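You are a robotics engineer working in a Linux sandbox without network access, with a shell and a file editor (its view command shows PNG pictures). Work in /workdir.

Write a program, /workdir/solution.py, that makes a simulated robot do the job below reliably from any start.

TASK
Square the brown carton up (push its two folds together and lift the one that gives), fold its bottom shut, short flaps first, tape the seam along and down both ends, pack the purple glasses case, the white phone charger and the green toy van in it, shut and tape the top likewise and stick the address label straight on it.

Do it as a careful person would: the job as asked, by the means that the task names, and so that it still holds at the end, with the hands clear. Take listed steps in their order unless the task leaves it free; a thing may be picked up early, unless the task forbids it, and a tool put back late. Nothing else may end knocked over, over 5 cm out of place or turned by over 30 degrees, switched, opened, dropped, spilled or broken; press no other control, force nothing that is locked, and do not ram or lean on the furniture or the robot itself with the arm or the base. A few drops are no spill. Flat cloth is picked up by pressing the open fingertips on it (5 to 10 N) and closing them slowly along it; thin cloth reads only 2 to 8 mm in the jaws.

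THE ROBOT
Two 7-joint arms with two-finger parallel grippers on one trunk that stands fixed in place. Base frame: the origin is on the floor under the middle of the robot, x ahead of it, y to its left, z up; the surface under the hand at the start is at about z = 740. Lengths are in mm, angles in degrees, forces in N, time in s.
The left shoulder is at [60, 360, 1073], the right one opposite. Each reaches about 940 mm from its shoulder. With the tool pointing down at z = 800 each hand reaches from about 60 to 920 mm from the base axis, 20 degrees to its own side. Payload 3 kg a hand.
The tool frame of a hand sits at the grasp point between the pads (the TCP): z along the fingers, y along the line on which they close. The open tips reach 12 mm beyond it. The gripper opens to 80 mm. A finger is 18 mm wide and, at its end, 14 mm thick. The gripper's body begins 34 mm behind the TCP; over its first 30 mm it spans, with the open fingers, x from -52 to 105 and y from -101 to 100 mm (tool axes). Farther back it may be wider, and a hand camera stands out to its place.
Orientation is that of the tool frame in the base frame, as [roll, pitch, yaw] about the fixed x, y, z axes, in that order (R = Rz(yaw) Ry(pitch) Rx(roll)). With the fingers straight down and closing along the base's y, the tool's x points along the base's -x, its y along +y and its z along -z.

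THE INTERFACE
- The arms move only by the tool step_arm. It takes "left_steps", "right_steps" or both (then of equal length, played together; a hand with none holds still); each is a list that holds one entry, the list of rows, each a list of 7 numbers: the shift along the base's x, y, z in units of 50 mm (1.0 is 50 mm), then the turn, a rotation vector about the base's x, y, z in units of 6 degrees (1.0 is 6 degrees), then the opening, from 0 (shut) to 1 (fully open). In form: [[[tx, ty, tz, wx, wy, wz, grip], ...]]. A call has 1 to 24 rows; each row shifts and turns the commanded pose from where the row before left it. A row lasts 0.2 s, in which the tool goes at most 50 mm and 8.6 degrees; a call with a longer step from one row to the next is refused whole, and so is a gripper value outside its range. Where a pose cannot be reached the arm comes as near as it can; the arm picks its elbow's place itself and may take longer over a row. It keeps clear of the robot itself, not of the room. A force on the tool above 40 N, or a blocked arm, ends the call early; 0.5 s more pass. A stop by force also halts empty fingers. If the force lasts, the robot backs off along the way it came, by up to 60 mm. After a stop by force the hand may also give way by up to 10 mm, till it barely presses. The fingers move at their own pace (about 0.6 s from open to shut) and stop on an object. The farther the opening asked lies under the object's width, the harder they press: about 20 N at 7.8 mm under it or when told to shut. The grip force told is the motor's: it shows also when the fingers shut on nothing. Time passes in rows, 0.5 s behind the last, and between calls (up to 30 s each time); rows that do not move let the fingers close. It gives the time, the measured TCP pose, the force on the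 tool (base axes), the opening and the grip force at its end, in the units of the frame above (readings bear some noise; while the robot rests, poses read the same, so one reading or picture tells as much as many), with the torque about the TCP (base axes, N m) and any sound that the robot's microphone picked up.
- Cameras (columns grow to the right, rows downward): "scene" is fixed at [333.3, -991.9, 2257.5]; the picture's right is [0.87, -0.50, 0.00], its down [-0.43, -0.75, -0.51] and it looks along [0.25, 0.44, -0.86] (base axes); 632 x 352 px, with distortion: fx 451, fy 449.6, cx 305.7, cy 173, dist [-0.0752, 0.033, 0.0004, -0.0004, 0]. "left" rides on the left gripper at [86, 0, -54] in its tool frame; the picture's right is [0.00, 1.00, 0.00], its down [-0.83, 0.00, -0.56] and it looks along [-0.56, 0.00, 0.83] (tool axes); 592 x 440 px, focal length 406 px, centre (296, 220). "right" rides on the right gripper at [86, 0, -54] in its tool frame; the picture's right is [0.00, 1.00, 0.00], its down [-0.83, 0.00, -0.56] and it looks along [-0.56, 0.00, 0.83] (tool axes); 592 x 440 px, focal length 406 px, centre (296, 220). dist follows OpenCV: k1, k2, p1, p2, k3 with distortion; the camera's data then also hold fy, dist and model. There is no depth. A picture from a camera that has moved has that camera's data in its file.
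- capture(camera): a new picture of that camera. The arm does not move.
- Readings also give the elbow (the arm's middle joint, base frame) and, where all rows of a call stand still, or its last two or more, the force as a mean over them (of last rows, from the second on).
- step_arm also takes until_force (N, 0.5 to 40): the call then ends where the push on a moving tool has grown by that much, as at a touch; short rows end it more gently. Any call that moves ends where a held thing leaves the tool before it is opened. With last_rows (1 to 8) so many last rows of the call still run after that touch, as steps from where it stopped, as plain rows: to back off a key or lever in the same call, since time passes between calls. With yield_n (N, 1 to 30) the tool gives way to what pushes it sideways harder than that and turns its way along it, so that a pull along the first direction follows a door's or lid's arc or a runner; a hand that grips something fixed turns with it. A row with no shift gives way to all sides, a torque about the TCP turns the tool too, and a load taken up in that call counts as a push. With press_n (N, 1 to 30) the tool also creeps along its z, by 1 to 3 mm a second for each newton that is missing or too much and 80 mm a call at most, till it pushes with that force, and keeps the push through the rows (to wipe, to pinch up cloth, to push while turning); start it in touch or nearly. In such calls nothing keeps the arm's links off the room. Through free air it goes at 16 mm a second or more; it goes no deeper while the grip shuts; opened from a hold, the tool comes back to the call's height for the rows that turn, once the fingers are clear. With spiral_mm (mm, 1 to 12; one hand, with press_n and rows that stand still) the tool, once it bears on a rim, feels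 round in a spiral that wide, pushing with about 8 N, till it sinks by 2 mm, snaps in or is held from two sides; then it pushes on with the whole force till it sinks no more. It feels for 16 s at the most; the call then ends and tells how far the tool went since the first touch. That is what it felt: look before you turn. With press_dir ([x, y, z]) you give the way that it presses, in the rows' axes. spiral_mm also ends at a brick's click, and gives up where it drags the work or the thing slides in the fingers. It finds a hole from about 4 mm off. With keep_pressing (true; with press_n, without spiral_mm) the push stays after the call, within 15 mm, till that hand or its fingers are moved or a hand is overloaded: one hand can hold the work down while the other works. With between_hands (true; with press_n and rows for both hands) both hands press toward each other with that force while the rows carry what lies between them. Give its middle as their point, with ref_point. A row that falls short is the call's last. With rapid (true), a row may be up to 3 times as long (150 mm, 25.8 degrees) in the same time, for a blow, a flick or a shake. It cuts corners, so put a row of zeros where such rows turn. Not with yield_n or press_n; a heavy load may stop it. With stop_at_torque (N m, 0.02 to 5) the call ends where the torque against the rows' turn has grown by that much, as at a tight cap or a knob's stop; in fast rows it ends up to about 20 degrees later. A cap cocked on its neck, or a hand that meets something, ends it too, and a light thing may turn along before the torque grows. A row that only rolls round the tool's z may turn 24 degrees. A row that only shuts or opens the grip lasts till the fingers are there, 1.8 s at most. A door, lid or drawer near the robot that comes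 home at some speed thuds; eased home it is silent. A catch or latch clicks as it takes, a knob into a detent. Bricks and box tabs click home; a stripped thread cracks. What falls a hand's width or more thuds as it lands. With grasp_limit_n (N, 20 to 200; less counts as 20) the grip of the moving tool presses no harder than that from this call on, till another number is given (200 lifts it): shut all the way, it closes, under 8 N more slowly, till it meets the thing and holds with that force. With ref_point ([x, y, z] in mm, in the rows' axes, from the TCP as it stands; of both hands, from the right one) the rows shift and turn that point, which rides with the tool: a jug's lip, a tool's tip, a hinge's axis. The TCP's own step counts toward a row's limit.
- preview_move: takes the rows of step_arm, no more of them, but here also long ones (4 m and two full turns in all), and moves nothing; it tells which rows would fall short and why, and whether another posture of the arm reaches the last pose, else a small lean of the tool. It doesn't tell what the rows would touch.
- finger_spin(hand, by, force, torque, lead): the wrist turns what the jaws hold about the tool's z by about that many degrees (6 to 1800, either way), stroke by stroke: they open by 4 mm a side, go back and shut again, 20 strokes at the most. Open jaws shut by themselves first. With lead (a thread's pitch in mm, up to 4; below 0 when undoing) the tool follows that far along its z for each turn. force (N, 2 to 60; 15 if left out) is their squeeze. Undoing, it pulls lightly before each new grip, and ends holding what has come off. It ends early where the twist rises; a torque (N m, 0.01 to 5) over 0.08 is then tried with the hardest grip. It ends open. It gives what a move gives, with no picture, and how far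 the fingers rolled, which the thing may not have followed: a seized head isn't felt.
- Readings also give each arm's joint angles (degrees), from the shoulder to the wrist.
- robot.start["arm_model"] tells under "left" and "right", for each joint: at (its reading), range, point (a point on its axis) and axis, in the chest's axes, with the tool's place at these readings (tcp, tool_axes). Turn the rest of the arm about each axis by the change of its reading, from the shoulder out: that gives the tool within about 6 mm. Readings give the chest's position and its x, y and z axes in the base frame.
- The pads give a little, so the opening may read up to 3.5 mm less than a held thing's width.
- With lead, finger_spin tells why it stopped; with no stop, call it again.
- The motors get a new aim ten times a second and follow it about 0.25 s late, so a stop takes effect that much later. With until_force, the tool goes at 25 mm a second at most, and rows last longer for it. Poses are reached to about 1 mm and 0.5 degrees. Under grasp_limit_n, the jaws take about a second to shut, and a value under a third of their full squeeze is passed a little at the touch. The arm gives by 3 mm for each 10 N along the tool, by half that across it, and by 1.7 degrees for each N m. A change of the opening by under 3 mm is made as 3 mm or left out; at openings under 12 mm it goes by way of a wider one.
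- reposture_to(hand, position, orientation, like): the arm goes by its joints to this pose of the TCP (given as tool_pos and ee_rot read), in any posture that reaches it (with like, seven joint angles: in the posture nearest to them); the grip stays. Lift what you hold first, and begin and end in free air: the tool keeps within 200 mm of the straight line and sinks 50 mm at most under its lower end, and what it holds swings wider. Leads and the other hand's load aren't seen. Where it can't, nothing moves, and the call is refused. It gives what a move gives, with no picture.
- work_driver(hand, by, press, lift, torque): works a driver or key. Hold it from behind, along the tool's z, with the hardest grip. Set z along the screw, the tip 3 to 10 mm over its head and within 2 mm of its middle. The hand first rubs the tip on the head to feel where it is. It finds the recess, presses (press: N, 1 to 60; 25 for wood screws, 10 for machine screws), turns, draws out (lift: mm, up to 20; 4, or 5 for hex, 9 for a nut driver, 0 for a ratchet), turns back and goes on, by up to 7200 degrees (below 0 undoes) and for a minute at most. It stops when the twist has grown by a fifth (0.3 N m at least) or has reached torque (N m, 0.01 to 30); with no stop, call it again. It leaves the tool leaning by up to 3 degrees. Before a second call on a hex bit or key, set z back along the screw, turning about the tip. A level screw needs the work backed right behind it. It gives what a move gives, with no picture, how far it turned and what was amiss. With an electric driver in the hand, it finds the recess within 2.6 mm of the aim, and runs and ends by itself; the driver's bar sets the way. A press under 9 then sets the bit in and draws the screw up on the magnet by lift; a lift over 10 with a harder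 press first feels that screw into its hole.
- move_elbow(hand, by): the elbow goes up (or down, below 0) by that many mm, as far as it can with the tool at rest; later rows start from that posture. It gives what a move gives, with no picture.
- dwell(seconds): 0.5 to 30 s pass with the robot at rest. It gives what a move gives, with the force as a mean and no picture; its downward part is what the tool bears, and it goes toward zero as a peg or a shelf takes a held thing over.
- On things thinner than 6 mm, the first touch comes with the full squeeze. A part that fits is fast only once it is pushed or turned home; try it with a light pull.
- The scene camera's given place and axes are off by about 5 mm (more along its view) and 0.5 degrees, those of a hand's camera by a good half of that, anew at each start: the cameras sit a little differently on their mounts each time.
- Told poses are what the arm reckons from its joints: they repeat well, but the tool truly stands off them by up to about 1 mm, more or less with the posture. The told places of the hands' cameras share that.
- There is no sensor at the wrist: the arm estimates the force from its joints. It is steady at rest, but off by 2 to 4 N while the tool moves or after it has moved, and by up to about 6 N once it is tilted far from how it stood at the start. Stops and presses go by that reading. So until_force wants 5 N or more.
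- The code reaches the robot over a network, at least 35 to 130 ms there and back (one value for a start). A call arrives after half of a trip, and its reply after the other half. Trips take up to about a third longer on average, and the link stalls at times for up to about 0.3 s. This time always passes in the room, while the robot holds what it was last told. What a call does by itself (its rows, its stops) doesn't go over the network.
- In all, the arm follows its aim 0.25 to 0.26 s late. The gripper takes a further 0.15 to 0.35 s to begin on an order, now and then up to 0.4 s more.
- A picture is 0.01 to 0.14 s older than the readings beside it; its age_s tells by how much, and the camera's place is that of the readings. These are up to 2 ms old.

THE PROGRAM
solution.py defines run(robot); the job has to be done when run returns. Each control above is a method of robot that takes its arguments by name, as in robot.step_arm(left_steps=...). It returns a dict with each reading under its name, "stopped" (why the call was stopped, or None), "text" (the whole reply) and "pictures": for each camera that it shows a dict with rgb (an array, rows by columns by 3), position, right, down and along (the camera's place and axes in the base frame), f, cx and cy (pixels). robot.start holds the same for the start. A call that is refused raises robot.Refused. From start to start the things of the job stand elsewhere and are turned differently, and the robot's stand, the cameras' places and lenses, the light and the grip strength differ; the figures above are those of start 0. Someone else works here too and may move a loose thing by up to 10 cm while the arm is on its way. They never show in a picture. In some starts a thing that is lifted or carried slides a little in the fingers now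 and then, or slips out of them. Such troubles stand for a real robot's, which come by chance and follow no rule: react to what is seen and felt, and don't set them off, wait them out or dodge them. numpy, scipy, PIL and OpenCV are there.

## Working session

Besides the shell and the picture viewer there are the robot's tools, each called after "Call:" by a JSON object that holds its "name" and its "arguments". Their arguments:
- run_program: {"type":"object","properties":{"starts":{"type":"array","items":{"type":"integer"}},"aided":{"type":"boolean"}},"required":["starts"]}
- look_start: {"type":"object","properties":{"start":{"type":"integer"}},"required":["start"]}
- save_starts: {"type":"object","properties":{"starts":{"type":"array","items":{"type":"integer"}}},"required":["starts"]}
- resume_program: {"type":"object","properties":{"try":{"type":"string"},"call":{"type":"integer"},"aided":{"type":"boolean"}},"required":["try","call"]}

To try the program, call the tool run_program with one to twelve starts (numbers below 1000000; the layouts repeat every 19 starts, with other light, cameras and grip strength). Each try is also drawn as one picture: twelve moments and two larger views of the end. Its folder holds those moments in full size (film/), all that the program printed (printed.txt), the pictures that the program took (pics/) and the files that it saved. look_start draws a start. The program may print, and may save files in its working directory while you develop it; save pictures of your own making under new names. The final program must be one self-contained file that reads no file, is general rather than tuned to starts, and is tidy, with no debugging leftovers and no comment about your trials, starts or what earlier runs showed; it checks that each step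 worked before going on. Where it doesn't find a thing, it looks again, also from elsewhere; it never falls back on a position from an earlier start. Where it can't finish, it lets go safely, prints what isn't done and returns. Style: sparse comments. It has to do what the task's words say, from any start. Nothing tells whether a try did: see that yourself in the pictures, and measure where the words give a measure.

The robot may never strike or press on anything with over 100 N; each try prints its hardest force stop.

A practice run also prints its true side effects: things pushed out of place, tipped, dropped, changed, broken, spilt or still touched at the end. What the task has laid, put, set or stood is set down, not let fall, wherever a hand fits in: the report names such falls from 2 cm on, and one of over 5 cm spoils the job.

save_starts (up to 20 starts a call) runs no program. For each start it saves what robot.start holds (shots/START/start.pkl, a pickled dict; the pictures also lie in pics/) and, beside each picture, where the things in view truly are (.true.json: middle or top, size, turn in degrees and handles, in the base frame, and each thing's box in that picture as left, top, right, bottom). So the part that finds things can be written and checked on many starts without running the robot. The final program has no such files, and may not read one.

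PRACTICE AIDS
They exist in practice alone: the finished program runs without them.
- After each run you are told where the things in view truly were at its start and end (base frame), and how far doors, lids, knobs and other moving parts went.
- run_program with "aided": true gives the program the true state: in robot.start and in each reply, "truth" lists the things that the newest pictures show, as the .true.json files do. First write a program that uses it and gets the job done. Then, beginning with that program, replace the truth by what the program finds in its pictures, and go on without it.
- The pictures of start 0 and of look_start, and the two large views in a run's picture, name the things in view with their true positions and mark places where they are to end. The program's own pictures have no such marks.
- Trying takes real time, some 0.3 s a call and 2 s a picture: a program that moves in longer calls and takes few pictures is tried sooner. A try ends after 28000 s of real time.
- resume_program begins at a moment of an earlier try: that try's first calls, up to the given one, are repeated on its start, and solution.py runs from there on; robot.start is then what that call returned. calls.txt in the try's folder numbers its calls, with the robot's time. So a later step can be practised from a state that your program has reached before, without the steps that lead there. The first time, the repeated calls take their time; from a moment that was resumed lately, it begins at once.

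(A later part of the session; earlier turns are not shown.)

```bash
cd /workdir && dev/lg '058_*' - ; dev/lg '058_*' tape_top; dev/lg '058_*' tape_bottom | tail -32; diff <(awk '{print $1,$2,$4}' runs/057_start1004/calls.txt) <(awk '{print $1,$2,$4}' runs/058_start1004/calls.txt) | head -8
```

```text
# 058_start1004
 survey:3 clear_table:13 erect:51 fold_bottom_short_flaps:75 fold_bottom_long_flaps:91 tape_bottom:143 turn_over:155 spread_top:165 pack_case:189 pack_charger:222 pack_van:254 fold_top_short_flaps:276 fold_top_long_flaps:291 tape_top:345 peel_label:353 stick_label:374
# 058_start1004
== tape_top
292 t620 look_from:137 L 618,21,1084 F-1,0,-1 g79.8/0 R 618,-280,1083 F0,0,-1 g79.8/0 |btf52 ftf46 ltf88 rtf88 @647,-129,742 bf0 
   see carton 0.94 [ 647.9 -129.2    0.5   60.2   51. ] true |btf52 ftf46 ltf88 rtf88 @647,-129,742 bf0 0.1s
295 t623 lay_strip:613 L 568,-131,943 F-1,1,0 g79.8/0 R 618,-410,1084 F1,2,-1 g79.8/0 |btf52 ftf46 ltf88 rtf88 @647,-129,742 bf0 
296 t626 lay_strip:614 L 569,-132,865 F-3,2,10 g79.4/0 |btf81 ftf80 ltf89 rtf89 @647,-129,742 bf0 
297 t627 lay_strip:615 L 569,-132,858 F0,0,12 g78.7/0 |btf90 ftf89 ltf90 rtf90 @647,-129,742 bf0 
298 t627 lay_strip:616 L 569,-132,857 F-1,0,15 g78.7/0 |btf90 ftf90 ltf90 rtf90 @647,-129,742 bf0 
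299 t631 look_from:137 R 709,-663,940 F1,0,-2 g79.8/0 |btf90 ftf90 ltf90 rtf90 @647,-129,742 bf0 
   see tape gun 0.95 [ 794.1 -637.6   -1.7] true ([762.0, -645.0, 769.0], -1.0, 0) 0.0s
301 t633 grip_gun:549 R 724,-663,828 F1,1,-2 g49.8/0 |btf90 ftf90 ltf90 rtf90 @647,-129,742 bf0 
302 t636 take:214 R 719,-664,769 F2,0,0 g49.8/0 |btf90 ftf90 ltf90 rtf90 @647,-129,742 bf0 
303 t638 take:216 R 719,-663,769 F1,2,2 g22.0/28 |btf90 ftf90 ltf90 rtf90 @647,-129,742 bf0 
304 t639 take:220 R 719,-663,769 F4,1,0 g22.0/28 |btf90 ftf90 ltf90 rtf90 @647,-129,742 bf0 
   gun 0.266
306 t643 take_gun:573 R 595,-575,926 F1,1,-7 g22.0/28 |btf90 ftf90 ltf90 rtf90 @647,-129,742 bf0 
307 t649 approach:70 R 804,-348,948 F2,3,-8 g22.0/28 |btf90 ftf90 ltf90 rtf90 @647,-129,742 bf0 
308 t651 approach:70 R 811,-129,978 F3,3,-7 g22.0/28 |btf90 ftf90 ltf90 rtf90 @647,-129,742 bf0 
   gun 0.254
310 t653 up_far_end:81 R 788,-129,978 F3,3,-8 g22.0/28 |btf90 ftf90 ltf90 rtf90 @647,-129,742 bf0 
311 t655 up_far_end:82 R 768,-130,1005 F7,4,-8 g22.8/28 |btf90 ftf90 ltf90 rtf90 @647,-129,742 bf0 heard: rip
312 t659 up_far_end:89 R 789,-129,1043 F2,4,-8 g22.0/28 |btf90 ftf90 ltf90 rtf90 @647,-129,742 bf0 heard: rip
313 t660 up_far_end:91 R 789,-128,1043 F2,4,-1 g22.0/28 |btf90 ftf90 ltf90 rtf90 @647,-129,742 bf0 heard: rip
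314 t660 up_far_end:91 R 789,-128,1043 F2,4,2 g22.0/28 |btf90 ftf90 ltf90 rtf90 @647,-129,742 bf0 
315 t663 up_far_end:93 R 735,-128,1044 F3,2,3 g22.0/27 |btf90 ftf90 ltf90 rtf90 @647,-129,742 bf0 heard: rip
316 t668 lay_strip:623 L 648,-65,865 F-1,0,1 g79.8/0 |btf90 ftf90 ltf90 rtf90 @647,-129,843 tf0 
317 t670 lay_strip:625 L 648,-65,860 F-1,1,9 g79.4/0 |btf90 ftf90 ltf90 rtf90 @647,-128,746 bl-89 
318 t670 lay_strip:626 L 649,-65,859 F0,1,16 g79.8/0 |btf90 ftf90 ltf90 rtf90 @647,-128,746 bl-89 
319 t671 lay_strip:626 L 649,-65,859 F0,1,18 g79.8/0 |btf90 ftf90 ltf90 rtf90 @647,-128,746 bl-89 
320 t676 along_and_down:99 R 554,-131,998 F3,4,0 g22.4/28 |btf90 ftf90 ltf90 rtf90 @647,-128,746 bl-89 heard: rip, rip
321 t678 along_and_down:99 R 512,-132,975 F2,4,-2 g22.4/28 |btf90 ftf90 ltf90 rtf90 @647,-128,746 bl-89 heard: rip
322 t681 along_and_down:100 R 394,-133,976 F1,3,-2 g22.4/29 |btf90 ftf90 ltf90 rtf90 @647,-128,746 bl-89 heard: rip, rip
323 t686 along_and_down:101 R 345,-133,922 F-1,3,-7 g22.0/28 |btf90 ftf90 ltf90 rtf90 @647,-128,746 bl-89 heard: rip
324 t688 along_and_down:103 R 352,-132,898 F-4,3,-7 g22.8/28 |btf90 ftf90 ltf90 rtf90 @647,-128,746 bl-89 heard: rip
325 t690 cut:111 R 386,-133,940 F-1,3,-8 g23.2/28 |btf90 ftf90 ltf90 rtf90 @647,-128,746 bl-89 
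326 t692 cut:111 R 419,-132,962 F-2,4,-7 g23.6/28 |btf90 ftf90 ltf90 rtf90 @647,-128,746 bl-89 heard: snap
327 t694 cut:113 R 393,-133,959 F4,4,-8 g23.6/28 |btf90 ftf90 ltf90 rtf90 @647,-128,746 bl-89 
328 t696 leave:117 R 429,-393,1056 F3,4,-8 g22.0/28 |btf90 ftf90 ltf90 rtf90 @647,-128,746 bl-89 
329 t700 lay_gun:582 R 595,-577,970 F0,2,-8 g22.0/28 |btf90 ftf90 ltf90 rtf90 @647,-128,746 bl-89 
330 t702 lower:205 R 596,-576,940 F0,1,-7 g22.0/28 |btf90 ftf90 ltf90 rtf90 @647,-128,746 bl-89 
331 t704 lower:206 R 596,-576,913 F-1,2,-2 g22.0/28 |btf90 ftf90 ltf90 rtf90 @647,-128,746 bl-89 TOUCH
332 t709 lay_gun:585 R 720,-662,773 F1,0,-5 g22.0/28 |btf90 ftf90 ltf90 rtf90 @647,-128,746 bl-89 
333 t710 lower:205 R 720,-662,773 F1,1,-4 g22.0/28 |btf90 ftf90 ltf90 rtf90 @647,-128,746 bl-89 
334 t711 lower:206 R 720,-663,769 F1,0,-4 g22.0/28 |btf90 ftf90 ltf90 rtf90 @647,-128,746 bl-89 TOUCH
335 t714 release:236 R 730,-663,899 F1,0,0 g50.2/0 |btf90 ftf90 ltf90 rtf90 @647,-128,746 bl-89 
336 t716 release:236 L 649,-16,909 F-2,0,0 g79.8/0 |btf90 ftf90 ltf90 rtf90 @647,-129,843 tf0 
337 t720 look_from:137 R 708,-662,940 F0,0,-2 g80.2/0 |btf90 ftf90 ltf90 rtf90 @647,-129,843 tf0 
   see tape gun 0.96 [ 796.  -638.4   -1.9] true ([764.0, -647.0, 769.0], -2.0, 0) 0.0s
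339 t725 look_from:137 L 510,-66,934 F0,1,-1 g79.8/0 R 794,-207,932 F2,-1,-1 g80.2/0 |btf90 ftf90 ltf90 rtf90 @647,-128,746 bl-89 
340 t726 look_from:137 L 498,-71,934 F0,0,0 g79.8/0 R 797,-188,932 F1,1,-1 g80.2/0 |btf90 ftf90 ltf90 rtf90 @647,-128,746 bl-89 
   redness 0.42
   redness 0.18
   redness 0.70
   redness 0.47
343 t730 look_from:137 L 618,21,1084 F-1,0,-1 g79.8/0 R 617,-279,1082 F0,1,0 g80.2/0 |btf90 ftf90 ltf90 rtf90 @647,-129,742 bf0 
   see carton 0.94 [ 647.5 -129.1    0.7   87.1   92.3] true |btf90 ftf90 ltf90 rtf90 @647,-129,742 bf0 0.1s
== done tape_top call 345 real 18:35:58 site [ 648. -130.    0.] edge 534
114 t240 up_far_end:93 R 738,-134,1128 F4,4,0 g22.0/28 | @649,-133,927 bf0 heard: rip
115 t246 lay_strip:623 L 651,-69,948 F1,-1,-1 g80.2/0 | @649,-133,927 bf0 
116 t247 lay_strip:625 L 652,-68,944 F-2,-2,11 g80.2/0 | @649,-133,927 bf0 
117 t247 lay_strip:626 L 651,-68,943 F-1,-2,17 g80.2/0 | @649,-133,927 bf0 
118 t253 along_and_down:99 R 557,-132,1083 F2,4,-2 g22.4/28 |btf4 @649,-130,927 bf0 heard: rip
119 t255 along_and_down:99 R 516,-132,1060 F3,4,-1 g22.4/28 |btf4 @649,-130,927 bf0 heard: rip
120 t258 along_and_down:100 R 396,-131,1061 F4,4,-1 g22.4/28 |btf3 @649,-130,927 bf0 heard: rip, rip
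121 t262 along_and_down:101 R 348,-130,1007 F-2,4,-7 g22.0/28 |btf3 @649,-130,927 bf0 heard: rip
122 t264 along_and_down:103 R 355,-129,983 F-5,3,-6 g22.0/28 |btf3 @654,-131,927 bf1 heard: rip
123 t267 cut:111 R 390,-130,1024 F0,3,-8 g22.4/28 |btf3 @654,-132,927 bf1 heard: rip
124 t269 cut:111 R 423,-130,1048 F-3,4,-7 g22.4/28 |btf3 @654,-132,927 bf1 heard: snap
125 t270 cut:113 R 396,-130,1044 F2,4,-8 g22.4/28 |btf3 @654,-132,927 bf1 
126 t273 leave:117 R 428,-389,1140 F2,3,-7 g22.0/28 |btf3 @654,-132,927 bf1 
127 t276 lay_gun:582 R 598,-570,971 F-1,1,-5 g22.0/28 |btf3 @654,-132,927 bf1 
128 t278 lower:205 R 597,-571,940 F-1,1,-5 g22.0/28 |btf3 @654,-132,927 bf1 
129 t280 lower:206 R 598,-570,911 F-1,1,-6 g22.0/28 | @654,-134,927 bf1 TOUCH
130 t284 lay_gun:585 R 720,-661,772 F0,-1,-5 g22.0/28 | @654,-134,927 bf1 
131 t286 lower:205 R 719,-662,772 F0,0,-5 g22.0/28 | @654,-134,927 bf1 
132 t287 lower:206 R 719,-662,769 F-3,1,3 g22.0/28 | @654,-134,927 bf1 TOUCH
133 t290 release:236 R 730,-663,899 F1,0,0 g50.2/0 | @654,-134,927 bf1 
134 t292 release:236 L 652,-18,993 F-1,0,-1 g80.2/0 | @654,-134,927 bf1 
135 t294 look_from:137 R 709,-661,941 F0,0,-1 g80.2/0 | @654,-134,927 bf1 
   see tape gun 0.95 [ 794.  -637.7   -1.7] true ([762.0, -645.0, 769.0], -1.0, 0) 0.0s
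137 t300 look_from:137 L 500,-73,1018 F1,1,-1 g80.2/0 R 788,-255,1018 F0,0,-1 g80.2/0 | @654,-134,927 bf1 
138 t301 look_from:137 L 500,-73,1018 F0,1,-1 g80.2/0 R 800,-196,1018 F1,0,-1 g80.2/0 | @654,-134,927 bf1 
   redness 0.43
   redness 0.19
   redness 0.72
   redness 0.44
141 t305 look_from:137 L 621,16,1168 F-1,1,0 g80.2/0 R 620,-285,1168 F1,0,0 g80.2/0 | @654,-134,927 bf1 
   see carton 0.95 [ 655.1 -135.6    0.9   82.8   93.3] true | @654,-134,927 bf1 0.1s
== done tape_bottom call 143 real 18:10:52 site [ 648. -130.    0.] edge 534
4,434c4,374
< 4 9.1 step_arm
< 5 9.2 capture
< 6 10.9 step_arm
< 7 13.6 step_arm
< 8 15.5 step_arm
< 9 17.1 step_arm
< 10 17.1 capture
```

```bash
cd /workdir && cp dev/final_057.py solution.py && md5sum solution.py
```

```text
9b6ccb9351856f0aeffec3e312c49c78  solution.py
```

Call:
{"name": "run_program", "arguments": {"starts": [1012,1013,1014,1015,1016,1017,1018,1019,1020,1021,1022,1023]}}

```text
start 1012: the program ran to its end; ended at 746 s after 356 calls; force stops 0; side effects: none; picture: runs/059_start1012/film.png
truly, at the start (base frame, mm): purple glasses case middle [750.0, 209.0, 758.0], turned 165.0 degrees; brown carton inside top [690.0, -185.0, 828.0], turned -90.0 degrees; white phone charger middle [586.0, 60.0, 754.0], turned -84.0 degrees; green toy van middle [751.0, -32.0, 759.0], turned 0.0 degrees; address label middle [875.0, 55.0, 815.0], turned -90.0 degrees; brown carton back bottom flap middle [641.0, -355.0, 752.0], turned to 0.0 degrees (shut 90.0, open 0.0); brown carton right bottom flap middle [645.0, -390.0, 745.0], turned to -0.0 degrees (shut 90.0, open 0.0); brown carton back wall middle [735.0, -355.0, 752.0], turned to 178.0 degrees (shut 90.0, open 0.0); label feeder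 middle [901.0, 55.0, 777.0], turned -90.0 degrees; brown carton right wall middle [735.0, -391.0, 745.0], turned to 2.0 degrees (shut 90.0, open 0.0); brown carton front bottom flap middle [641.0, -185.0, 742.0], turned to 0.0 degrees (shut 90.0, open 0.0); brown carton left bottom flap middle [645.0, -150.0, 749.0], turned to 0.0 degrees (shut 90.0, open 0.0); brown carton left wall middle [735.0, -150.0, 749.0], turned to 2.0 degrees (shut 90.0, open 0.0); brown carton back top flap middle [829.0, -355.0, 752.0], turned to 0.0 degrees (shut 90.0, open 0.0); brown carton right top flap middle [825.0, -390.0, 745.0], turned to -0.0 degrees (shut 90.0, open 0.0); brown carton front top flap middle [829.0, -185.0, 742.0], turned to 0.0 degrees (shut 90.0, open 0.0)
truly, at the end (base frame, mm): brown carton middle [655.0, -214.0, 792.0], turned -179.0 degrees; address label middle [647.0, -172.0, 845.0], turned -88.0 degrees; brown carton back top flap middle [648.0, -84.0, 843.0], turned to 90.2 degrees (shut 90.0, open 0.0); brown carton right top flap middle [573.0, -128.0, 839.0], turned to 89.9 degrees (shut 90.0, open 0.0); brown carton front top flap middle [655.0, -171.0, 843.0], turned to 90.2 degrees (shut 90.0, open 0.0); brown carton left top flap middle [730.0, -127.0, 839.0], turned to 89.9 degrees (shut 90.0, open 0.0); brown carton back wall middle [647.0, -41.0, 792.0], turned to 91.8 degrees (shut 90.0, open 0.0); brown carton right wall middle [530.0, -130.0, 792.0], turned to 88.2 degrees (shut 90.0, open 0.0); brown carton left wall middle [773.0, -125.0, 792.0], turned to 88.2 degrees (shut 90.0, open 0.0); label feeder middle [901.0, 55.0, 777.0], turned -90.0 degrees; red tape gun middle [751.0, -600.0, 769.0], turned 9.0 degrees
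truly, parts that move: brown carton back bottom flap turns from 90 (shut) to 0 (open) degrees: 0 at the start, -26.3 to 90.3 on the way, 90 at the end; brown carton right bottom flap turns from 90 (shut) to 0 (open) degrees: -0 at the start, -31.5 to 165.8 on the way, 89.7 at the end; brown carton back wall turns from 90 (shut) to 0 (open) degrees: 178 at the start, 45.3 to 178 on the way, 91.8 at the end; brown carton right wall turns from 90 (shut) to 0 (open) degrees: 2 at the start, 2 to 134.7 on the way, 88.2 at the end; brown carton front bottom flap turns from 90 (shut) to 0 (open) degrees: 0 at the start, -0.1 to 90.3 on the way, 90 at the end; brown carton left bottom flap turns from 90 (shut) to 0 (open) degrees: 0 at the start, -57.9 to 161.7 on the way, 89.7 at the end; brown carton left wall turns from 90 (shut) to 0 (open) degrees: 2 at the start, 2 to 134.7 on the way, 88.2 at the end; brown carton back top flap turns from 90 (shut) to 0 (open) degrees: 0 at the start, -60.5 to 90.3 on the way, 90.2 at the end
The carton is packed, taped and labelled.

start 1013: the program ran to its end; ended at 769 s after 364 calls; force stops 0; side effects: none; picture: runs/059_start1013/film.png
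truly, at the start (base frame, mm): brown carton middle [735.0, -285.0, 742.0], turned -90.0 degrees; purple glasses case middle [706.0, -63.0, 758.0], turned -179.0 degrees; brown carton inside top [690.0, -285.0, 828.0], turned -90.0 degrees; white phone charger middle [687.0, 76.0, 754.0], turned 103.0 degrees; green toy van middle [788.0, 75.0, 759.0], turned 22.0 degrees; address label middle [875.0, -45.0, 815.0], turned -90.0 degrees; brown carton front bottom flap middle [641.0, -285.0, 742.0], turned to 0.0 degrees (shut 90.0, open 0.0); brown carton left bottom flap middle [645.0, -250.0, 749.0], turned to 0.0 degrees (shut 90.0, open 0.0); brown carton back bottom flap middle [641.0, -455.0, 752.0], turned to 0.0 degrees (shut 90.0, open 0.0); brown carton right bottom flap middle [645.0, -490.0, 745.0], turned to -0.0 degrees (shut 90.0, open 0.0); brown carton left wall middle [735.0, -250.0, 749.0], turned to 2.0 degrees (shut 90.0, open 0.0); brown carton back wall middle [735.0, -455.0, 752.0], turned to 178.0 degrees (shut 90.0, open 0.0); brown carton right wall middle [735.0, -490.0, 745.0], turned to 2.0 degrees (shut 90.0, open 0.0)
truly, at the end (base frame, mm): brown carton middle [649.0, -292.0, 792.0], turned -180.0 degrees; address label middle [644.0, -251.0, 845.0], turned -89.0 degrees; brown carton back top flap middle [643.0, -162.0, 843.0], turned to 90.2 degrees (shut 90.0, open 0.0); brown carton right top flap middle [567.0, -205.0, 839.0], turned to 89.9 degrees (shut 90.0, open 0.0); brown carton front top flap middle [649.0, -249.0, 843.0], turned to 90.2 degrees (shut 90.0, open 0.0); brown carton left top flap middle [725.0, -206.0, 839.0], turned to 89.9 degrees (shut 90.0, open 0.0); brown carton back wall middle [643.0, -119.0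, 792.0], turned to 91.8 degrees (shut 90.0, open 0.0); brown carton right wall middle [524.0, -206.0, 792.0], turned to 88.2 degrees (shut 90.0, open 0.0); brown carton left wall middle [768.0, -205.0, 792.0], turned to 88.2 degrees (shut 90.0, open 0.0); label feeder middle [901.0, -45.0, 777.0], turned -90.0 degrees
truly, parts that move: brown carton front bottom flap turns from 90 (shut) to 0 (open) degrees: 0 at the start, -0.3 to 90.3 on the way, 90 at the end; brown carton left bottom flap turns from 90 (shut) to 0 (open) degrees: 0 at the start, -57.8 to 161.9 on the way, 89.7 at the end; brown carton back bottom flap turns from 90 (shut) to 0 (open) degrees: 0 at the start, -11.8 to 90.3 on the way, 90 at the end; brown carton right bottom flap turns from 90 (shut) to 0 (open) degrees: -0 at the start, -31.5 to 164.9 on the way, 89.7 at the end; brown carton left wall turns from 90 (shut) to 0 (open) degrees: 2 at the start, 2 to 134.2 on the way, 88.2 at the end; brown carton back wall turns from 90 (shut) to 0 (open) degrees: 178 at the start, 45.8 to 178 on the way, 91.8 at the end; brown carton right wall turns from 90 (shut) to 0 (open) degrees: 2 at the start, 2 to 134.2 on the way, 88.2 at the end; brown carton left top flap turns from 90 (shut) to 0 (open) degrees: 0 at the start, -1.5 to 124.6 on the way, 89.9 at the end
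The carton is packed, taped and labelled.

start 1014: the program ran to its end; ended at 774 s after 368 calls; force stops 0; side effects: none; picture: runs/059_start1014/film.png
truly, at the start (base frame, mm): brown carton middle [725.0, -216.0, 742.0], turned -107.0 degrees; purple glasses case middle [629.0, 53.0, 758.0], turned 166.0 degrees; brown carton inside top [682.0, -204.0, 828.0], turned -107.0 degrees; white phone charger middle [634.0, 162.0, 754.0], turned -127.0 degrees; green toy van middle [776.0, 132.0, 759.0], turned 6.0 degrees; address label middle [907.0, 39.0, 815.0], turned -121.0 degrees; brown carton back bottom flap middle [586.0, -352.0, 752.0], turned to 0.0 degrees (shut 90.0, open 0.0); brown carton back wall middle [676.0, -379.0, 752.0], turned to 178.0 degrees (shut 90.0, open 0.0); brown carton front bottom flap middle [635.0, -189.0, 742.0], turned to 0.0 degrees (shut 90.0, open 0.0); brown carton back top flap middle [766.0, -406.0, 752.0], turned to 0.0 degrees (shut 90.0, open 0.0); brown carton left bottom flap middle [649.0, -157.0, 749.0], turned to 0.0 degrees (shut 90.0, open 0.0); brown carton left wall middle [735.0, -183.0, 749.0], turned to 2.0 degrees (shut 90.0, open 0.0); brown carton front top flap middle [815.0, -244.0, 742.0], turned to 0.0 degrees (shut 90.0, open 0.0); brown carton left top flap middle [821.0, -209.0, 749.0], turned to 0.0 degrees (shut 90.0, open 0.0); red tape gun middle [754.0, -643.0, 769.0], turned 0.0 degrees
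truly, at the end (base frame, mm): brown carton middle [653.0, -215.0, 792.0], turned -179.0 degrees; address label middle [647.0, -171.0, 845.0], turned -90.0 degrees; brown carton back top flap middle [646.0, -85.0, 843.0], turned to 90.2 degrees (shut 90.0, open 0.0); brown carton right top flap middle [571.0, -128.0, 839.0], turned to 89.9 degrees (shut 90.0, open 0.0); brown carton front top flap middle [652.0, -172.0, 843.0], turned to 90.2 degrees (shut 90.0, open 0.0); brown carton left top flap middle [728.0, -128.0, 839.0], turned to 89.9 degrees (shut 90.0, open 0.0); brown carton back wall middle [646.0, -41.0, 792.0], turned to 91.7 degrees (shut 90.0, open 0.0); brown carton right wall middle [527.0, -130.0, 792.0], turned to 88.3 degrees (shut 90.0, open 0.0); brown carton left wall middle [771.0, -127.0, 792.0], turned to 88.3 degrees (shut 90.0, open 0.0); label feeder middle [930.0, 26.0, 777.0], turned -121.0 degrees
truly, parts that move: brown carton back bottom flap turns from 90 (shut) to 0 (open) degrees: 0 at the start, -19.3 to 90.3 on the way, 90 at the end; brown carton back wall turns from 90 (shut) to 0 (open) degrees: 178 at the start, 45.3 to 178 on the way, 91.7 at the end; brown carton front bottom flap turns from 90 (shut) to 0 (open) degrees: 0 at the start, -0.5 to 90.3 on the way, 90 at the end; brown carton back top flap turns from 90 (shut) to 0 (open) degrees: 0 at the start, -61.1 to 90.3 on the way, 90.2 at the end; brown carton left bottom flap turns from 90 (shut) to 0 (open) degrees: 0 at the start, -58 to 161.9 on the way, 89.7 at the end; brown carton left wall turns from 90 (shut) to 0 (open) degrees: 2 at the start, 2 to 134.7 on the way, 88.3 at the end; brown carton front top flap turns from 90 (shut) to 0 (open) degrees: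 0 at the start, -44.4 to 90.3 on the way, 90.2 at the end; brown carton left top flap turns from 90 (shut) to 0 (open) degrees: 0 at the start, -1.5 to 125.1 on the way, 89.9 at the end
The carton is packed, taped and labelled.

start 1015: the program ran to its end; ended at 789 s after 364 calls; force stops 0; side effects: none; picture: runs/059_start1015/film.png
truly, at the start (base frame, mm): brown carton middle [749.0, -199.0, 742.0], turned -110.0 degrees; purple glasses case middle [656.0, 12.0, 758.0], turned 13.0 degrees; brown carton inside top [707.0, -184.0, 828.0], turned -110.0 degrees; white phone charger middle [642.0, 143.0, 754.0], turned 14.0 degrees; green toy van middle [785.0, 108.0, 759.0], turned 24.0 degrees; address label middle [894.0, 23.0, 815.0], turned -81.0 degrees; brown carton back bottom flap middle [603.0, -327.0, 752.0], turned to 0.0 degrees (shut 90.0, open 0.0); brown carton right bottom flap middle [595.0, -361.0, 745.0], turned to -0.0 degrees (shut 90.0, open 0.0); brown carton back wall middle [692.0, -359.0, 752.0], turned to 178.0 degrees (shut 90.0, open 0.0); brown carton front bottom flap middle [661.0, -167.0, 742.0], turned to 0.0 degrees (shut 90.0, open 0.0); brown carton right wall middle [680.0, -392.0, 745.0], turned to 2.0 degrees (shut 90.0, open 0.0); brown carton left bottom flap middle [677.0, -135.0, 749.0], turned to 0.0 degrees (shut 90.0, open 0.0); brown carton left wall middle [761.0, -166.0, 749.0], turned to 2.0 degrees (shut 90.0, open 0.0); brown carton back top flap middle [780.0, -390.0, 752.0], turned to 0.0 degrees (shut 90.0, open 0.0); brown carton right top flap middle [765.0, -422.0, 745.0], turned to -0.0 degrees (shut 90.0, open 0.0); label feeder middle [919.0, 27.0, 777.0], turned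 -81.0 degrees
truly, at the end (base frame, mm): brown carton middle [650.0, -259.0, 792.0], turned -180.0 degrees; address label middle [641.0, -211.0, 845.0], turned -89.0 degrees; brown carton back top flap middle [645.0, -129.0, 843.0], turned to 90.2 degrees (shut 90.0, open 0.0); brown carton right top flap middle [569.0, -172.0, 839.0], turned to 89.9 degrees (shut 90.0, open 0.0); brown carton front top flap middle [650.0, -216.0, 843.0], turned to 90.2 degrees (shut 90.0, open 0.0); brown carton left top flap middle [726.0, -173.0, 839.0], turned to 89.9 degrees (shut 90.0, open 0.0); brown carton back wall middle [644.0, -86.0, 792.0], turned to 91.6 degrees (shut 90.0, open 0.0); brown carton right wall middle [525.0, -173.0, 792.0], turned to 88.4 degrees (shut 90.0, open 0.0); brown carton left wall middle [769.0, -172.0, 792.0], turned to 88.4 degrees (shut 90.0, open 0.0); red tape gun middle [751.0, -626.0, 769.0], turned 6.0 degrees; label feeder middle [919.0, 27.0, 777.0], turned -81.0 degrees
truly, parts that move: brown carton back bottom flap turns from 90 (shut) to 0 (open) degrees: 0 at the start, -12 to 90.3 on the way, 90 at the end; brown carton right bottom flap turns from 90 (shut) to 0 (open) degrees: -0 at the start, -30.9 to 164.1 on the way, 89.7 at the end; brown carton back wall turns from 90 (shut) to 0 (open) degrees: 178 at the start, 45.6 to 178 on the way, 91.6 at the end; brown carton front bottom flap turns from 90 (shut) to 0 (open) degrees: 0 at the start, -0.6 to 90.3 on the way, 90 at the end; brown carton right wall turns from 90 (shut) to 0 (open) degrees: 2 at the start, 2 to 134.4 on the way, 88.4 at the end; brown carton left bottom flap turns from 90 (shut) to 0 (open) degrees: 0 at the start, -58 to 161.3 on the way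, 89.7 at the end; brown carton left wall turns from 90 (shut) to 0 (open) degrees: 2 at the start, 2 to 134.4 on the way, 88.4 at the end; brown carton back top flap turns from 90 (shut) to 0 (open) degrees: 0 at the start, -61 to 90.3 on the way, 90.2 at the end
The carton is packed, taped and labelled.

start 1016: the program ran to its end; ended at 732 s after 345 calls; force stops 0; side effects: none; picture: runs/059_start1016/film.png
truly, at the start (base frame, mm): brown carton middle [735.0, -185.0, 742.0], turned -90.0 degrees; purple glasses case middle [675.0, 5.0, 758.0], turned 2.0 degrees; brown carton inside top [690.0, -185.0, 828.0], turned -90.0 degrees; white phone charger middle [598.0, 196.0, 754.0], turned 123.0 degrees; green toy van middle [699.0, 145.0, 759.0], turned -99.0 degrees; address label middle [875.0, 55.0, 815.0], turned -90.0 degrees; brown carton back bottom flap middle [641.0, -355.0, 752.0], turned to 0.0 degrees (shut 90.0, open 0.0); brown carton right bottom flap middle [645.0, -390.0, 745.0], turned to -0.0 degrees (shut 90.0, open 0.0); brown carton front bottom flap middle [641.0, -185.0, 742.0], turned to 0.0 degrees (shut 90.0, open 0.0); brown carton left bottom flap middle [645.0, -150.0, 749.0], turned to 0.0 degrees (shut 90.0, open 0.0); brown carton back wall middle [735.0, -355.0, 752.0], turned to 178.0 degrees (shut 90.0, open 0.0); brown carton right wall middle [735.0, -390.0, 745.0], turned to 2.0 degrees (shut 90.0, open 0.0); brown carton left wall middle [735.0, -150.0, 749.0], turned to 2.0 degrees (shut 90.0, open 0.0); brown carton back top flap middle [829.0, -355.0, 752.0], turned to 0.0 degrees (shut 90.0, open 0.0); label feeder middle [901.0, 55.0, 777.0], turned -90.0 degrees; brown carton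 right top flap middle [825.0, -390.0, 745.0], turned to -0.0 degrees (shut 90.0, open 0.0)
truly, at the end (base frame, mm): brown carton middle [653.0, -217.0, 792.0], turned -179.0 degrees; address label middle [645.0, -174.0, 845.0], turned -89.0 degrees; brown carton back top flap middle [647.0, -86.0, 843.0], turned to 90.2 degrees (shut 90.0, open 0.0); brown carton right top flap middle [571.0, -130.0, 839.0], turned to 89.9 degrees (shut 90.0, open 0.0); brown carton front top flap middle [652.0, -173.0, 843.0], turned to 90.2 degrees (shut 90.0, open 0.0); brown carton left top flap middle [728.0, -129.0, 839.0], turned to 89.9 degrees (shut 90.0, open 0.0); brown carton back wall middle [646.0, -43.0, 792.0], turned to 91.3 degrees (shut 90.0, open 0.0); brown carton right wall middle [527.0, -132.0, 792.0], turned to 88.7 degrees (shut 90.0, open 0.0); brown carton left wall middle [771.0, -127.0, 792.0], turned to 88.7 degrees (shut 90.0, open 0.0); label feeder middle [902.0, 55.0, 777.0], turned -90.0 degrees; red tape gun middle [749.0, -596.0, 769.0], turned 9.0 degrees
truly, parts that move: brown carton back bottom flap turns from 90 (shut) to 0 (open) degrees: 0 at the start, -17.7 to 90.4 on the way, 90 at the end; brown carton right bottom flap turns from 90 (shut) to 0 (open) degrees: -0 at the start, -31.2 to 162.5 on the way, 89.7 at the end; brown carton front bottom flap turns from 90 (shut) to 0 (open) degrees: 0 at the start, -0.2 to 90.3 on the way, 90 at the end; brown carton left bottom flap turns from 90 (shut) to 0 (open) degrees: 0 at the start, -58.4 to 162 on the way, 89.7 at the end; brown carton back wall turns from 90 (shut) to 0 (open) degrees: 178 at the start, 45.3 to 178 on the way, 91.3 at the end; brown carton right wall turns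 from 90 (shut) to 0 (open) degrees: 2 at the start, 2 to 134.7 on the way, 88.7 at the end; brown carton left wall turns from 90 (shut) to 0 (open) degrees: 2 at the start, 2 to 134.7 on the way, 88.7 at the end; brown carton back top flap turns from 90 (shut) to 0 (open) degrees: 0 at the start, -60.6 to 90.3 on the way, 90.2 at the end
The carton is packed, taped and labelled.

start 1017: the program ran to its end; ended at 784 s after 371 calls; force stops 0; side effects: none; picture: runs/059_start1017/film.png
truly, at the start (base frame, mm): brown carton middle [740.0, -228.0, 742.0], turned -81.0 degrees; purple glasses case middle [644.0, -8.0, 758.0], turned 17.0 degrees; brown carton inside top [696.0, -234.0, 828.0], turned -81.0 degrees; white phone charger middle [675.0, 161.0, 754.0], turned 162.0 degrees; green toy van middle [782.0, 77.0, 759.0], turned 70.0 degrees; address label middle [888.0, 115.0, 815.0], turned -76.0 degrees; brown carton back bottom flap middle [673.0, -410.0, 752.0], turned to 0.0 degrees (shut 90.0, open 0.0); brown carton front bottom flap middle [647.0, -242.0, 742.0], turned to 0.0 degrees (shut 90.0, open 0.0); brown carton left bottom flap middle [646.0, -206.0, 749.0], turned to 0.0 degrees (shut 90.0, open 0.0); brown carton back wall middle [766.0, -396.0, 752.0], turned to 178.0 degrees (shut 90.0, open 0.0); brown carton left wall middle [735.0, -193.0, 749.0], turned to 2.0 degrees (shut 90.0, open 0.0); brown carton back top flap middle [858.0, -382.0, 752.0], turned to 0.0 degrees (shut 90.0, open 0.0); brown carton front top flap middle [833.0, -214.0, 742.0], turned to 0.0 degrees (shut 90.0, open 0.0); brown carton left top flap middle [824.0, -180.0, 749.0], turned to 0.0 degrees (shut 90.0, open 0.0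); label feeder middle [913.0, 121.0, 777.0], turned -76.0 degrees
truly, at the end (base frame, mm): brown carton middle [648.0, -217.0, 792.0], turned 180.0 degrees; address label middle [641.0, -171.0, 845.0], turned -90.0 degrees; brown carton back top flap middle [645.0, -87.0, 843.0], turned to 90.2 degrees (shut 90.0, open 0.0); brown carton right top flap middle [568.0, -129.0, 839.0], turned to 89.9 degrees (shut 90.0, open 0.0); brown carton front top flap middle [648.0, -174.0, 843.0], turned to 90.2 degrees (shut 90.0, open 0.0); brown carton left top flap middle [725.0, -132.0, 839.0], turned to 89.9 degrees (shut 90.0, open 0.0); brown carton back wall middle [645.0, -44.0, 792.0], turned to 91.3 degrees (shut 90.0, open 0.0); brown carton right wall middle [524.0, -130.0, 792.0], turned to 88.7 degrees (shut 90.0, open 0.0); brown carton left wall middle [768.0, -131.0, 792.0], turned to 88.7 degrees (shut 90.0, open 0.0)
truly, parts that move: brown carton back bottom flap turns from 90 (shut) to 0 (open) degrees: 0 at the start, -16.3 to 90.4 on the way, 90 at the end; brown carton front bottom flap turns from 90 (shut) to 0 (open) degrees: 0 at the start, -1.5 to 90.3 on the way, 90 at the end; brown carton left bottom flap turns from 90 (shut) to 0 (open) degrees: 0 at the start, -58 to 161.9 on the way, 89.7 at the end; brown carton back wall turns from 90 (shut) to 0 (open) degrees: 178 at the start, 46 to 178 on the way, 91.3 at the end; brown carton left wall turns from 90 (shut) to 0 (open) degrees: 2 at the start, 2 to 134.1 on the way, 88.7 at the end; brown carton back top flap turns from 90 (shut) to 0 (open) degrees: 0 at the start, -61 to 90.3 on the way, 90.2 at the end; brown carton front top flap turns from 90 (shut) to 0 (open) degrees: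 0 at the start, -44.5 to 90.3 on the way, 90.2 at the end; brown carton left top flap turns from 90 (shut) to 0 (open) degrees: 0 at the start, -1.3 to 123.8 on the way, 89.9 at the end
The carton is packed, taped and labelled.

start 1018: the program ran to its end; ended at 871 s after 409 calls; force stops 0; side effects: none; picture: runs/059_start1018/film.png
truly, at the start (base frame, mm): brown carton middle [698.0, -128.0, 742.0], turned -100.0 degrees; purple glasses case middle [647.0, 77.0, 758.0], turned -8.0 degrees; brown carton inside top [654.0, -120.0, 828.0], turned -100.0 degrees; white phone charger middle [619.0, 171.0, 754.0], turned -45.0 degrees; green toy van middle [703.0, 211.0, 759.0], turned -92.0 degrees; address label middle [885.0, 96.0, 815.0], turned -96.0 degrees; brown carton back bottom flap middle [576.0, -279.0, 752.0], turned to 0.0 degrees (shut 90.0, open 0.0); brown carton back wall middle [669.0, -295.0, 752.0], turned to 178.0 degrees (shut 90.0, open 0.0); brown carton right bottom flap middle [574.0, -314.0, 745.0], turned to -0.0 degrees (shut 90.0, open 0.0); brown carton right wall middle [662.0, -330.0, 745.0], turned to 2.0 degrees (shut 90.0, open 0.0); brown carton back top flap middle [761.0, -311.0, 752.0], turned to 0.0 degrees (shut 90.0, open 0.0); brown carton front bottom flap middle [606.0, -112.0, 742.0], turned to 0.0 degrees (shut 90.0, open 0.0); brown carton right top flap middle [751.0, -345.0, 745.0], turned to -0.0 degrees (shut 90.0, open 0.0); brown carton left bottom flap middle [616.0, -78.0, 749.0], turned to 0.0 degrees (shut 90.0, open 0.0); brown carton left wall middle [704.0, -93.0, 749.0], turned to 2.0 degrees (shut 90.0, open 0.0); brown carton front top flap middle [790.0, -144.0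, 742.0], turned to 0.0 degrees (shut 90.0, open 0.0)
truly, at the end (base frame, mm): brown carton middle [650.0, -216.0, 792.0], turned -180.0 degrees; address label middle [644.0, -173.0, 845.0], turned -90.0 degrees; brown carton back top flap middle [643.0, -86.0, 843.0], turned to 90.2 degrees (shut 90.0, open 0.0); brown carton right top flap middle [568.0, -128.0, 839.0], turned to 89.9 degrees (shut 90.0, open 0.0); brown carton front top flap middle [650.0, -173.0, 843.0], turned to 90.2 degrees (shut 90.0, open 0.0); brown carton left top flap middle [725.0, -130.0, 839.0], turned to 89.9 degrees (shut 90.0, open 0.0); brown carton back wall middle [643.0, -42.0, 792.0], turned to 92.3 degrees (shut 90.0, open 0.0); brown carton right wall middle [525.0, -130.0, 792.0], turned to 87.7 degrees (shut 90.0, open 0.0); brown carton left wall middle [768.0, -128.0, 792.0], turned to 87.7 degrees (shut 90.0, open 0.0); red tape gun middle [822.0, -500.0, 769.0], turned 9.0 degrees; label feeder middle [911.0, 94.0, 777.0], turned -96.0 degrees
truly, parts that move: brown carton back bottom flap turns from 90 (shut) to 0 (open) degrees: 0 at the start, -12 to 90.3 on the way, 90 at the end; brown carton back wall turns from 90 (shut) to 0 (open) degrees: 178 at the start, 45.8 to 178 on the way, 92.3 at the end; brown carton right bottom flap turns from 90 (shut) to 0 (open) degrees: -0 at the start, -31.3 to 164.9 on the way, 89.7 at the end; brown carton right wall turns from 90 (shut) to 0 (open) degrees: 2 at the start, 2 to 134.2 on the way, 87.7 at the end; brown carton back top flap turns from 90 (shut) to 0 (open) degrees: 0 at the start, -60.5 to 90.3 on the way, 90.2 at the end; brown carton front bottom flap turns from 90 (shut) to 0 (open) degrees: 0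 at the start, -0.2 to 90.3 on the way, 90 at the end; brown carton right top flap turns from 90 (shut) to 0 (open) degrees: -0 at the start, -0 to 124.1 on the way, 89.9 at the end; brown carton left bottom flap turns from 90 (shut) to 0 (open) degrees: 0 at the start, -58.1 to 160.7 on the way, 89.7 at the end
The carton is packed, taped and labelled.

start 1019: the program ran to its end; ended at 774 s after 364 calls; force stops 0; side effects: none; picture: runs/059_start1019/film.png
truly, at the start (base frame, mm): brown carton middle [670.0, -220.0, 742.0], turned -92.0 degrees; purple glasses case middle [660.0, -13.0, 758.0], turned 12.0 degrees; brown carton inside top [626.0, -218.0, 828.0], turned -92.0 degrees; white phone charger middle [681.0, 91.0, 754.0], turned 157.0 degrees; green toy van middle [654.0, 221.0, 759.0], turned -148.0 degrees; address label middle [864.0, 43.0, 815.0], turned -73.0 degrees; brown carton back bottom flap middle [569.0, -385.0, 752.0], turned to 0.0 degrees (shut 90.0, open 0.0); brown carton back wall middle [663.0, -389.0, 752.0], turned to 178.0 degrees (shut 90.0, open 0.0); brown carton back top flap middle [756.0, -393.0, 752.0], turned to 0.0 degrees (shut 90.0, open 0.0); brown carton front bottom flap middle [576.0, -215.0, 742.0], turned to 0.0 degrees (shut 90.0, open 0.0); brown carton left bottom flap middle [582.0, -181.0, 749.0], turned to 0.0 degrees (shut 90.0, open 0.0); brown carton left wall middle [672.0, -184.0, 749.0], turned to 2.0 degrees (shut 90.0, open 0.0); label feeder middle [889.0, 51.0, 777.0], turned -73.0 degrees; brown carton front top flap middle [764.0, -224.0, 742.0], turned to 0.0 degrees (shut 90.0, open 0.0); brown carton left top flap middle [761.0, -188.0, 749.0], turned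 to 0.0 degrees (shut 90.0, open 0.0); red tape gun middle [817.0, -577.0, 769.0], turned 27.0 degrees
truly, at the end (base frame, mm): brown carton middle [646.0, -260.0, 792.0], turned 180.0 degrees; address label middle [639.0, -217.0, 845.0], turned -90.0 degrees; brown carton back top flap middle [641.0, -129.0, 843.0], turned to 90.2 degrees (shut 90.0, open 0.0); brown carton right top flap middle [565.0, -171.0, 839.0], turned to 89.9 degrees (shut 90.0, open 0.0); brown carton front top flap middle [647.0, -217.0, 843.0], turned to 90.2 degrees (shut 90.0, open 0.0); brown carton left top flap middle [723.0, -175.0, 839.0], turned to 89.9 degrees (shut 90.0, open 0.0); brown carton back wall middle [641.0, -86.0, 792.0], turned to 92.2 degrees (shut 90.0, open 0.0); brown carton right wall middle [522.0, -172.0, 792.0], turned to 87.8 degrees (shut 90.0, open 0.0); brown carton left wall middle [766.0, -174.0, 792.0], turned to 87.8 degrees (shut 90.0, open 0.0); label feeder middle [890.0, 50.0, 777.0], turned -73.0 degrees; red tape gun middle [820.0, -572.0, 769.0], turned 27.0 degrees
truly, parts that move: brown carton back bottom flap turns from 90 (shut) to 0 (open) degrees: 0 at the start, -12.4 to 90.3 on the way, 90 at the end; brown carton back wall turns from 90 (shut) to 0 (open) degrees: 178 at the start, 45.7 to 178 on the way, 92.2 at the end; brown carton back top flap turns from 90 (shut) to 0 (open) degrees: 0 at the start, -60.4 to 90.3 on the way, 90.2 at the end; brown carton front bottom flap turns from 90 (shut) to 0 (open) degrees: 0 at the start, -0.1 to 90.3 on the way, 90 at the end; brown carton left bottom flap turns from 90 (shut) to 0 (open) degrees: 0 at the start, -58 to 161.3 on the way, 89.7 at the end; brown carton left wall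 turns from 90 (shut) to 0 (open) degrees: 2 at the start, 2 to 134.3 on the way, 87.8 at the end; brown carton front top flap turns from 90 (shut) to 0 (open) degrees: 0 at the start, -44.4 to 90.3 on the way, 90.2 at the end; brown carton left top flap turns from 90 (shut) to 0 (open) degrees: 0 at the start, -1.4 to 125.9 on the way, 89.9 at the end
The carton is packed, taped and labelled.

start 1020: the program ran to its end; ended at 773 s after 369 calls; force stops 0; side effects: none; picture: runs/059_start1020/film.png
truly, at the start (base frame, mm): purple glasses case middle [659.0, 89.0, 758.0], turned 126.0 degrees; brown carton inside top [693.0, -164.0, 828.0], turned -111.0 degrees; white phone charger middle [743.0, 290.0, 754.0], turned -79.0 degrees; green toy van middle [632.0, 232.0, 759.0], turned -151.0 degrees; address label middle [797.0, 100.0, 815.0], turned -96.0 degrees; brown carton back bottom flap middle [587.0, -305.0, 752.0], turned to 0.0 degrees (shut 90.0, open 0.0); brown carton right bottom flap middle [578.0, -340.0, 745.0], turned to -0.0 degrees (shut 90.0, open 0.0); brown carton back wall middle [675.0, -338.0, 752.0], turned to 178.0 degrees (shut 90.0, open 0.0); brown carton front bottom flap middle [647.0, -146.0, 742.0], turned to 0.0 degrees (shut 90.0, open 0.0); brown carton right wall middle [662.0, -371.0, 745.0], turned to 2.0 degrees (shut 90.0, open 0.0); brown carton left bottom flap middle [663.0, -115.0, 749.0], turned to 0.0 degrees (shut 90.0, open 0.0); brown carton left wall middle [747.0, -147.0, 749.0], turned to 2.0 degrees (shut 90.0, open 0.0); brown carton back top flap middle [762.0, -372.0, 752.0], turned to 0.0 degrees (shut 90.0, open 0.0); brown carton right top flap middle [746.0, -403.0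, 745.0], turned to -0.0 degrees (shut 90.0, open 0.0); label feeder middle [823.0, 98.0, 777.0], turned -96.0 degrees; brown carton front top flap middle [822.0, -213.0, 742.0], turned to 0.0 degrees (shut 90.0, open 0.0)
truly, at the end (base frame, mm): brown carton middle [646.0, -218.0, 792.0], turned 179.0 degrees; address label middle [642.0, -175.0, 845.0], turned -90.0 degrees; brown carton back top flap middle [643.0, -88.0, 843.0], turned to 90.2 degrees (shut 90.0, open 0.0); brown carton right top flap middle [566.0, -130.0, 839.0], turned to 89.9 degrees (shut 90.0, open 0.0); brown carton front top flap middle [646.0, -175.0, 843.0], turned to 90.2 degrees (shut 90.0, open 0.0); brown carton left top flap middle [724.0, -133.0, 839.0], turned to 89.9 degrees (shut 90.0, open 0.0); brown carton back wall middle [644.0, -44.0, 792.0], turned to 91.3 degrees (shut 90.0, open 0.0); brown carton right wall middle [523.0, -130.0, 792.0], turned to 88.7 degrees (shut 90.0, open 0.0); brown carton left wall middle [767.0, -132.0, 792.0], turned to 88.7 degrees (shut 90.0, open 0.0); label feeder middle [824.0, 98.0, 777.0], turned -95.0 degrees; red tape gun middle [766.0, -592.0, 769.0], turned 10.0 degrees
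truly, parts that move: brown carton back bottom flap turns from 90 (shut) to 0 (open) degrees: 0 at the start, -15.6 to 90.4 on the way, 90 at the end; brown carton right bottom flap turns from 90 (shut) to 0 (open) degrees: -0 at the start, -31.2 to 164.1 on the way, 89.7 at the end; brown carton back wall turns from 90 (shut) to 0 (open) degrees: 178 at the start, 46 to 178 on the way, 91.3 at the end; brown carton front bottom flap turns from 90 (shut) to 0 (open) degrees: 0 at the start, -0.2 to 90.3 on the way, 90 at the end; brown carton right wall turns from 90 (shut) to 0 (open) degrees: 2 at the start, 2 to 134 on the way, 88.7 at the end; brown carton left bottom flap turns from 90 (shut) to 0 (open) degrees: 0 at the start, -57.8 to 160.1 on the way, 89.7 at the end; brown carton left wall turns from 90 (shut) to 0 (open) degrees: 2 at the start, 2 to 134 on the way, 88.7 at the end; brown carton back top flap turns from 90 (shut) to 0 (open) degrees: 0 at the start, -60.8 to 90.3 on the way, 90.2 at the end
The carton is packed, taped and labelled.

start 1021: the program ran to its end; ended at 803 s after 373 calls; force stops 0; side effects: none; picture: runs/059_start1021/film.png
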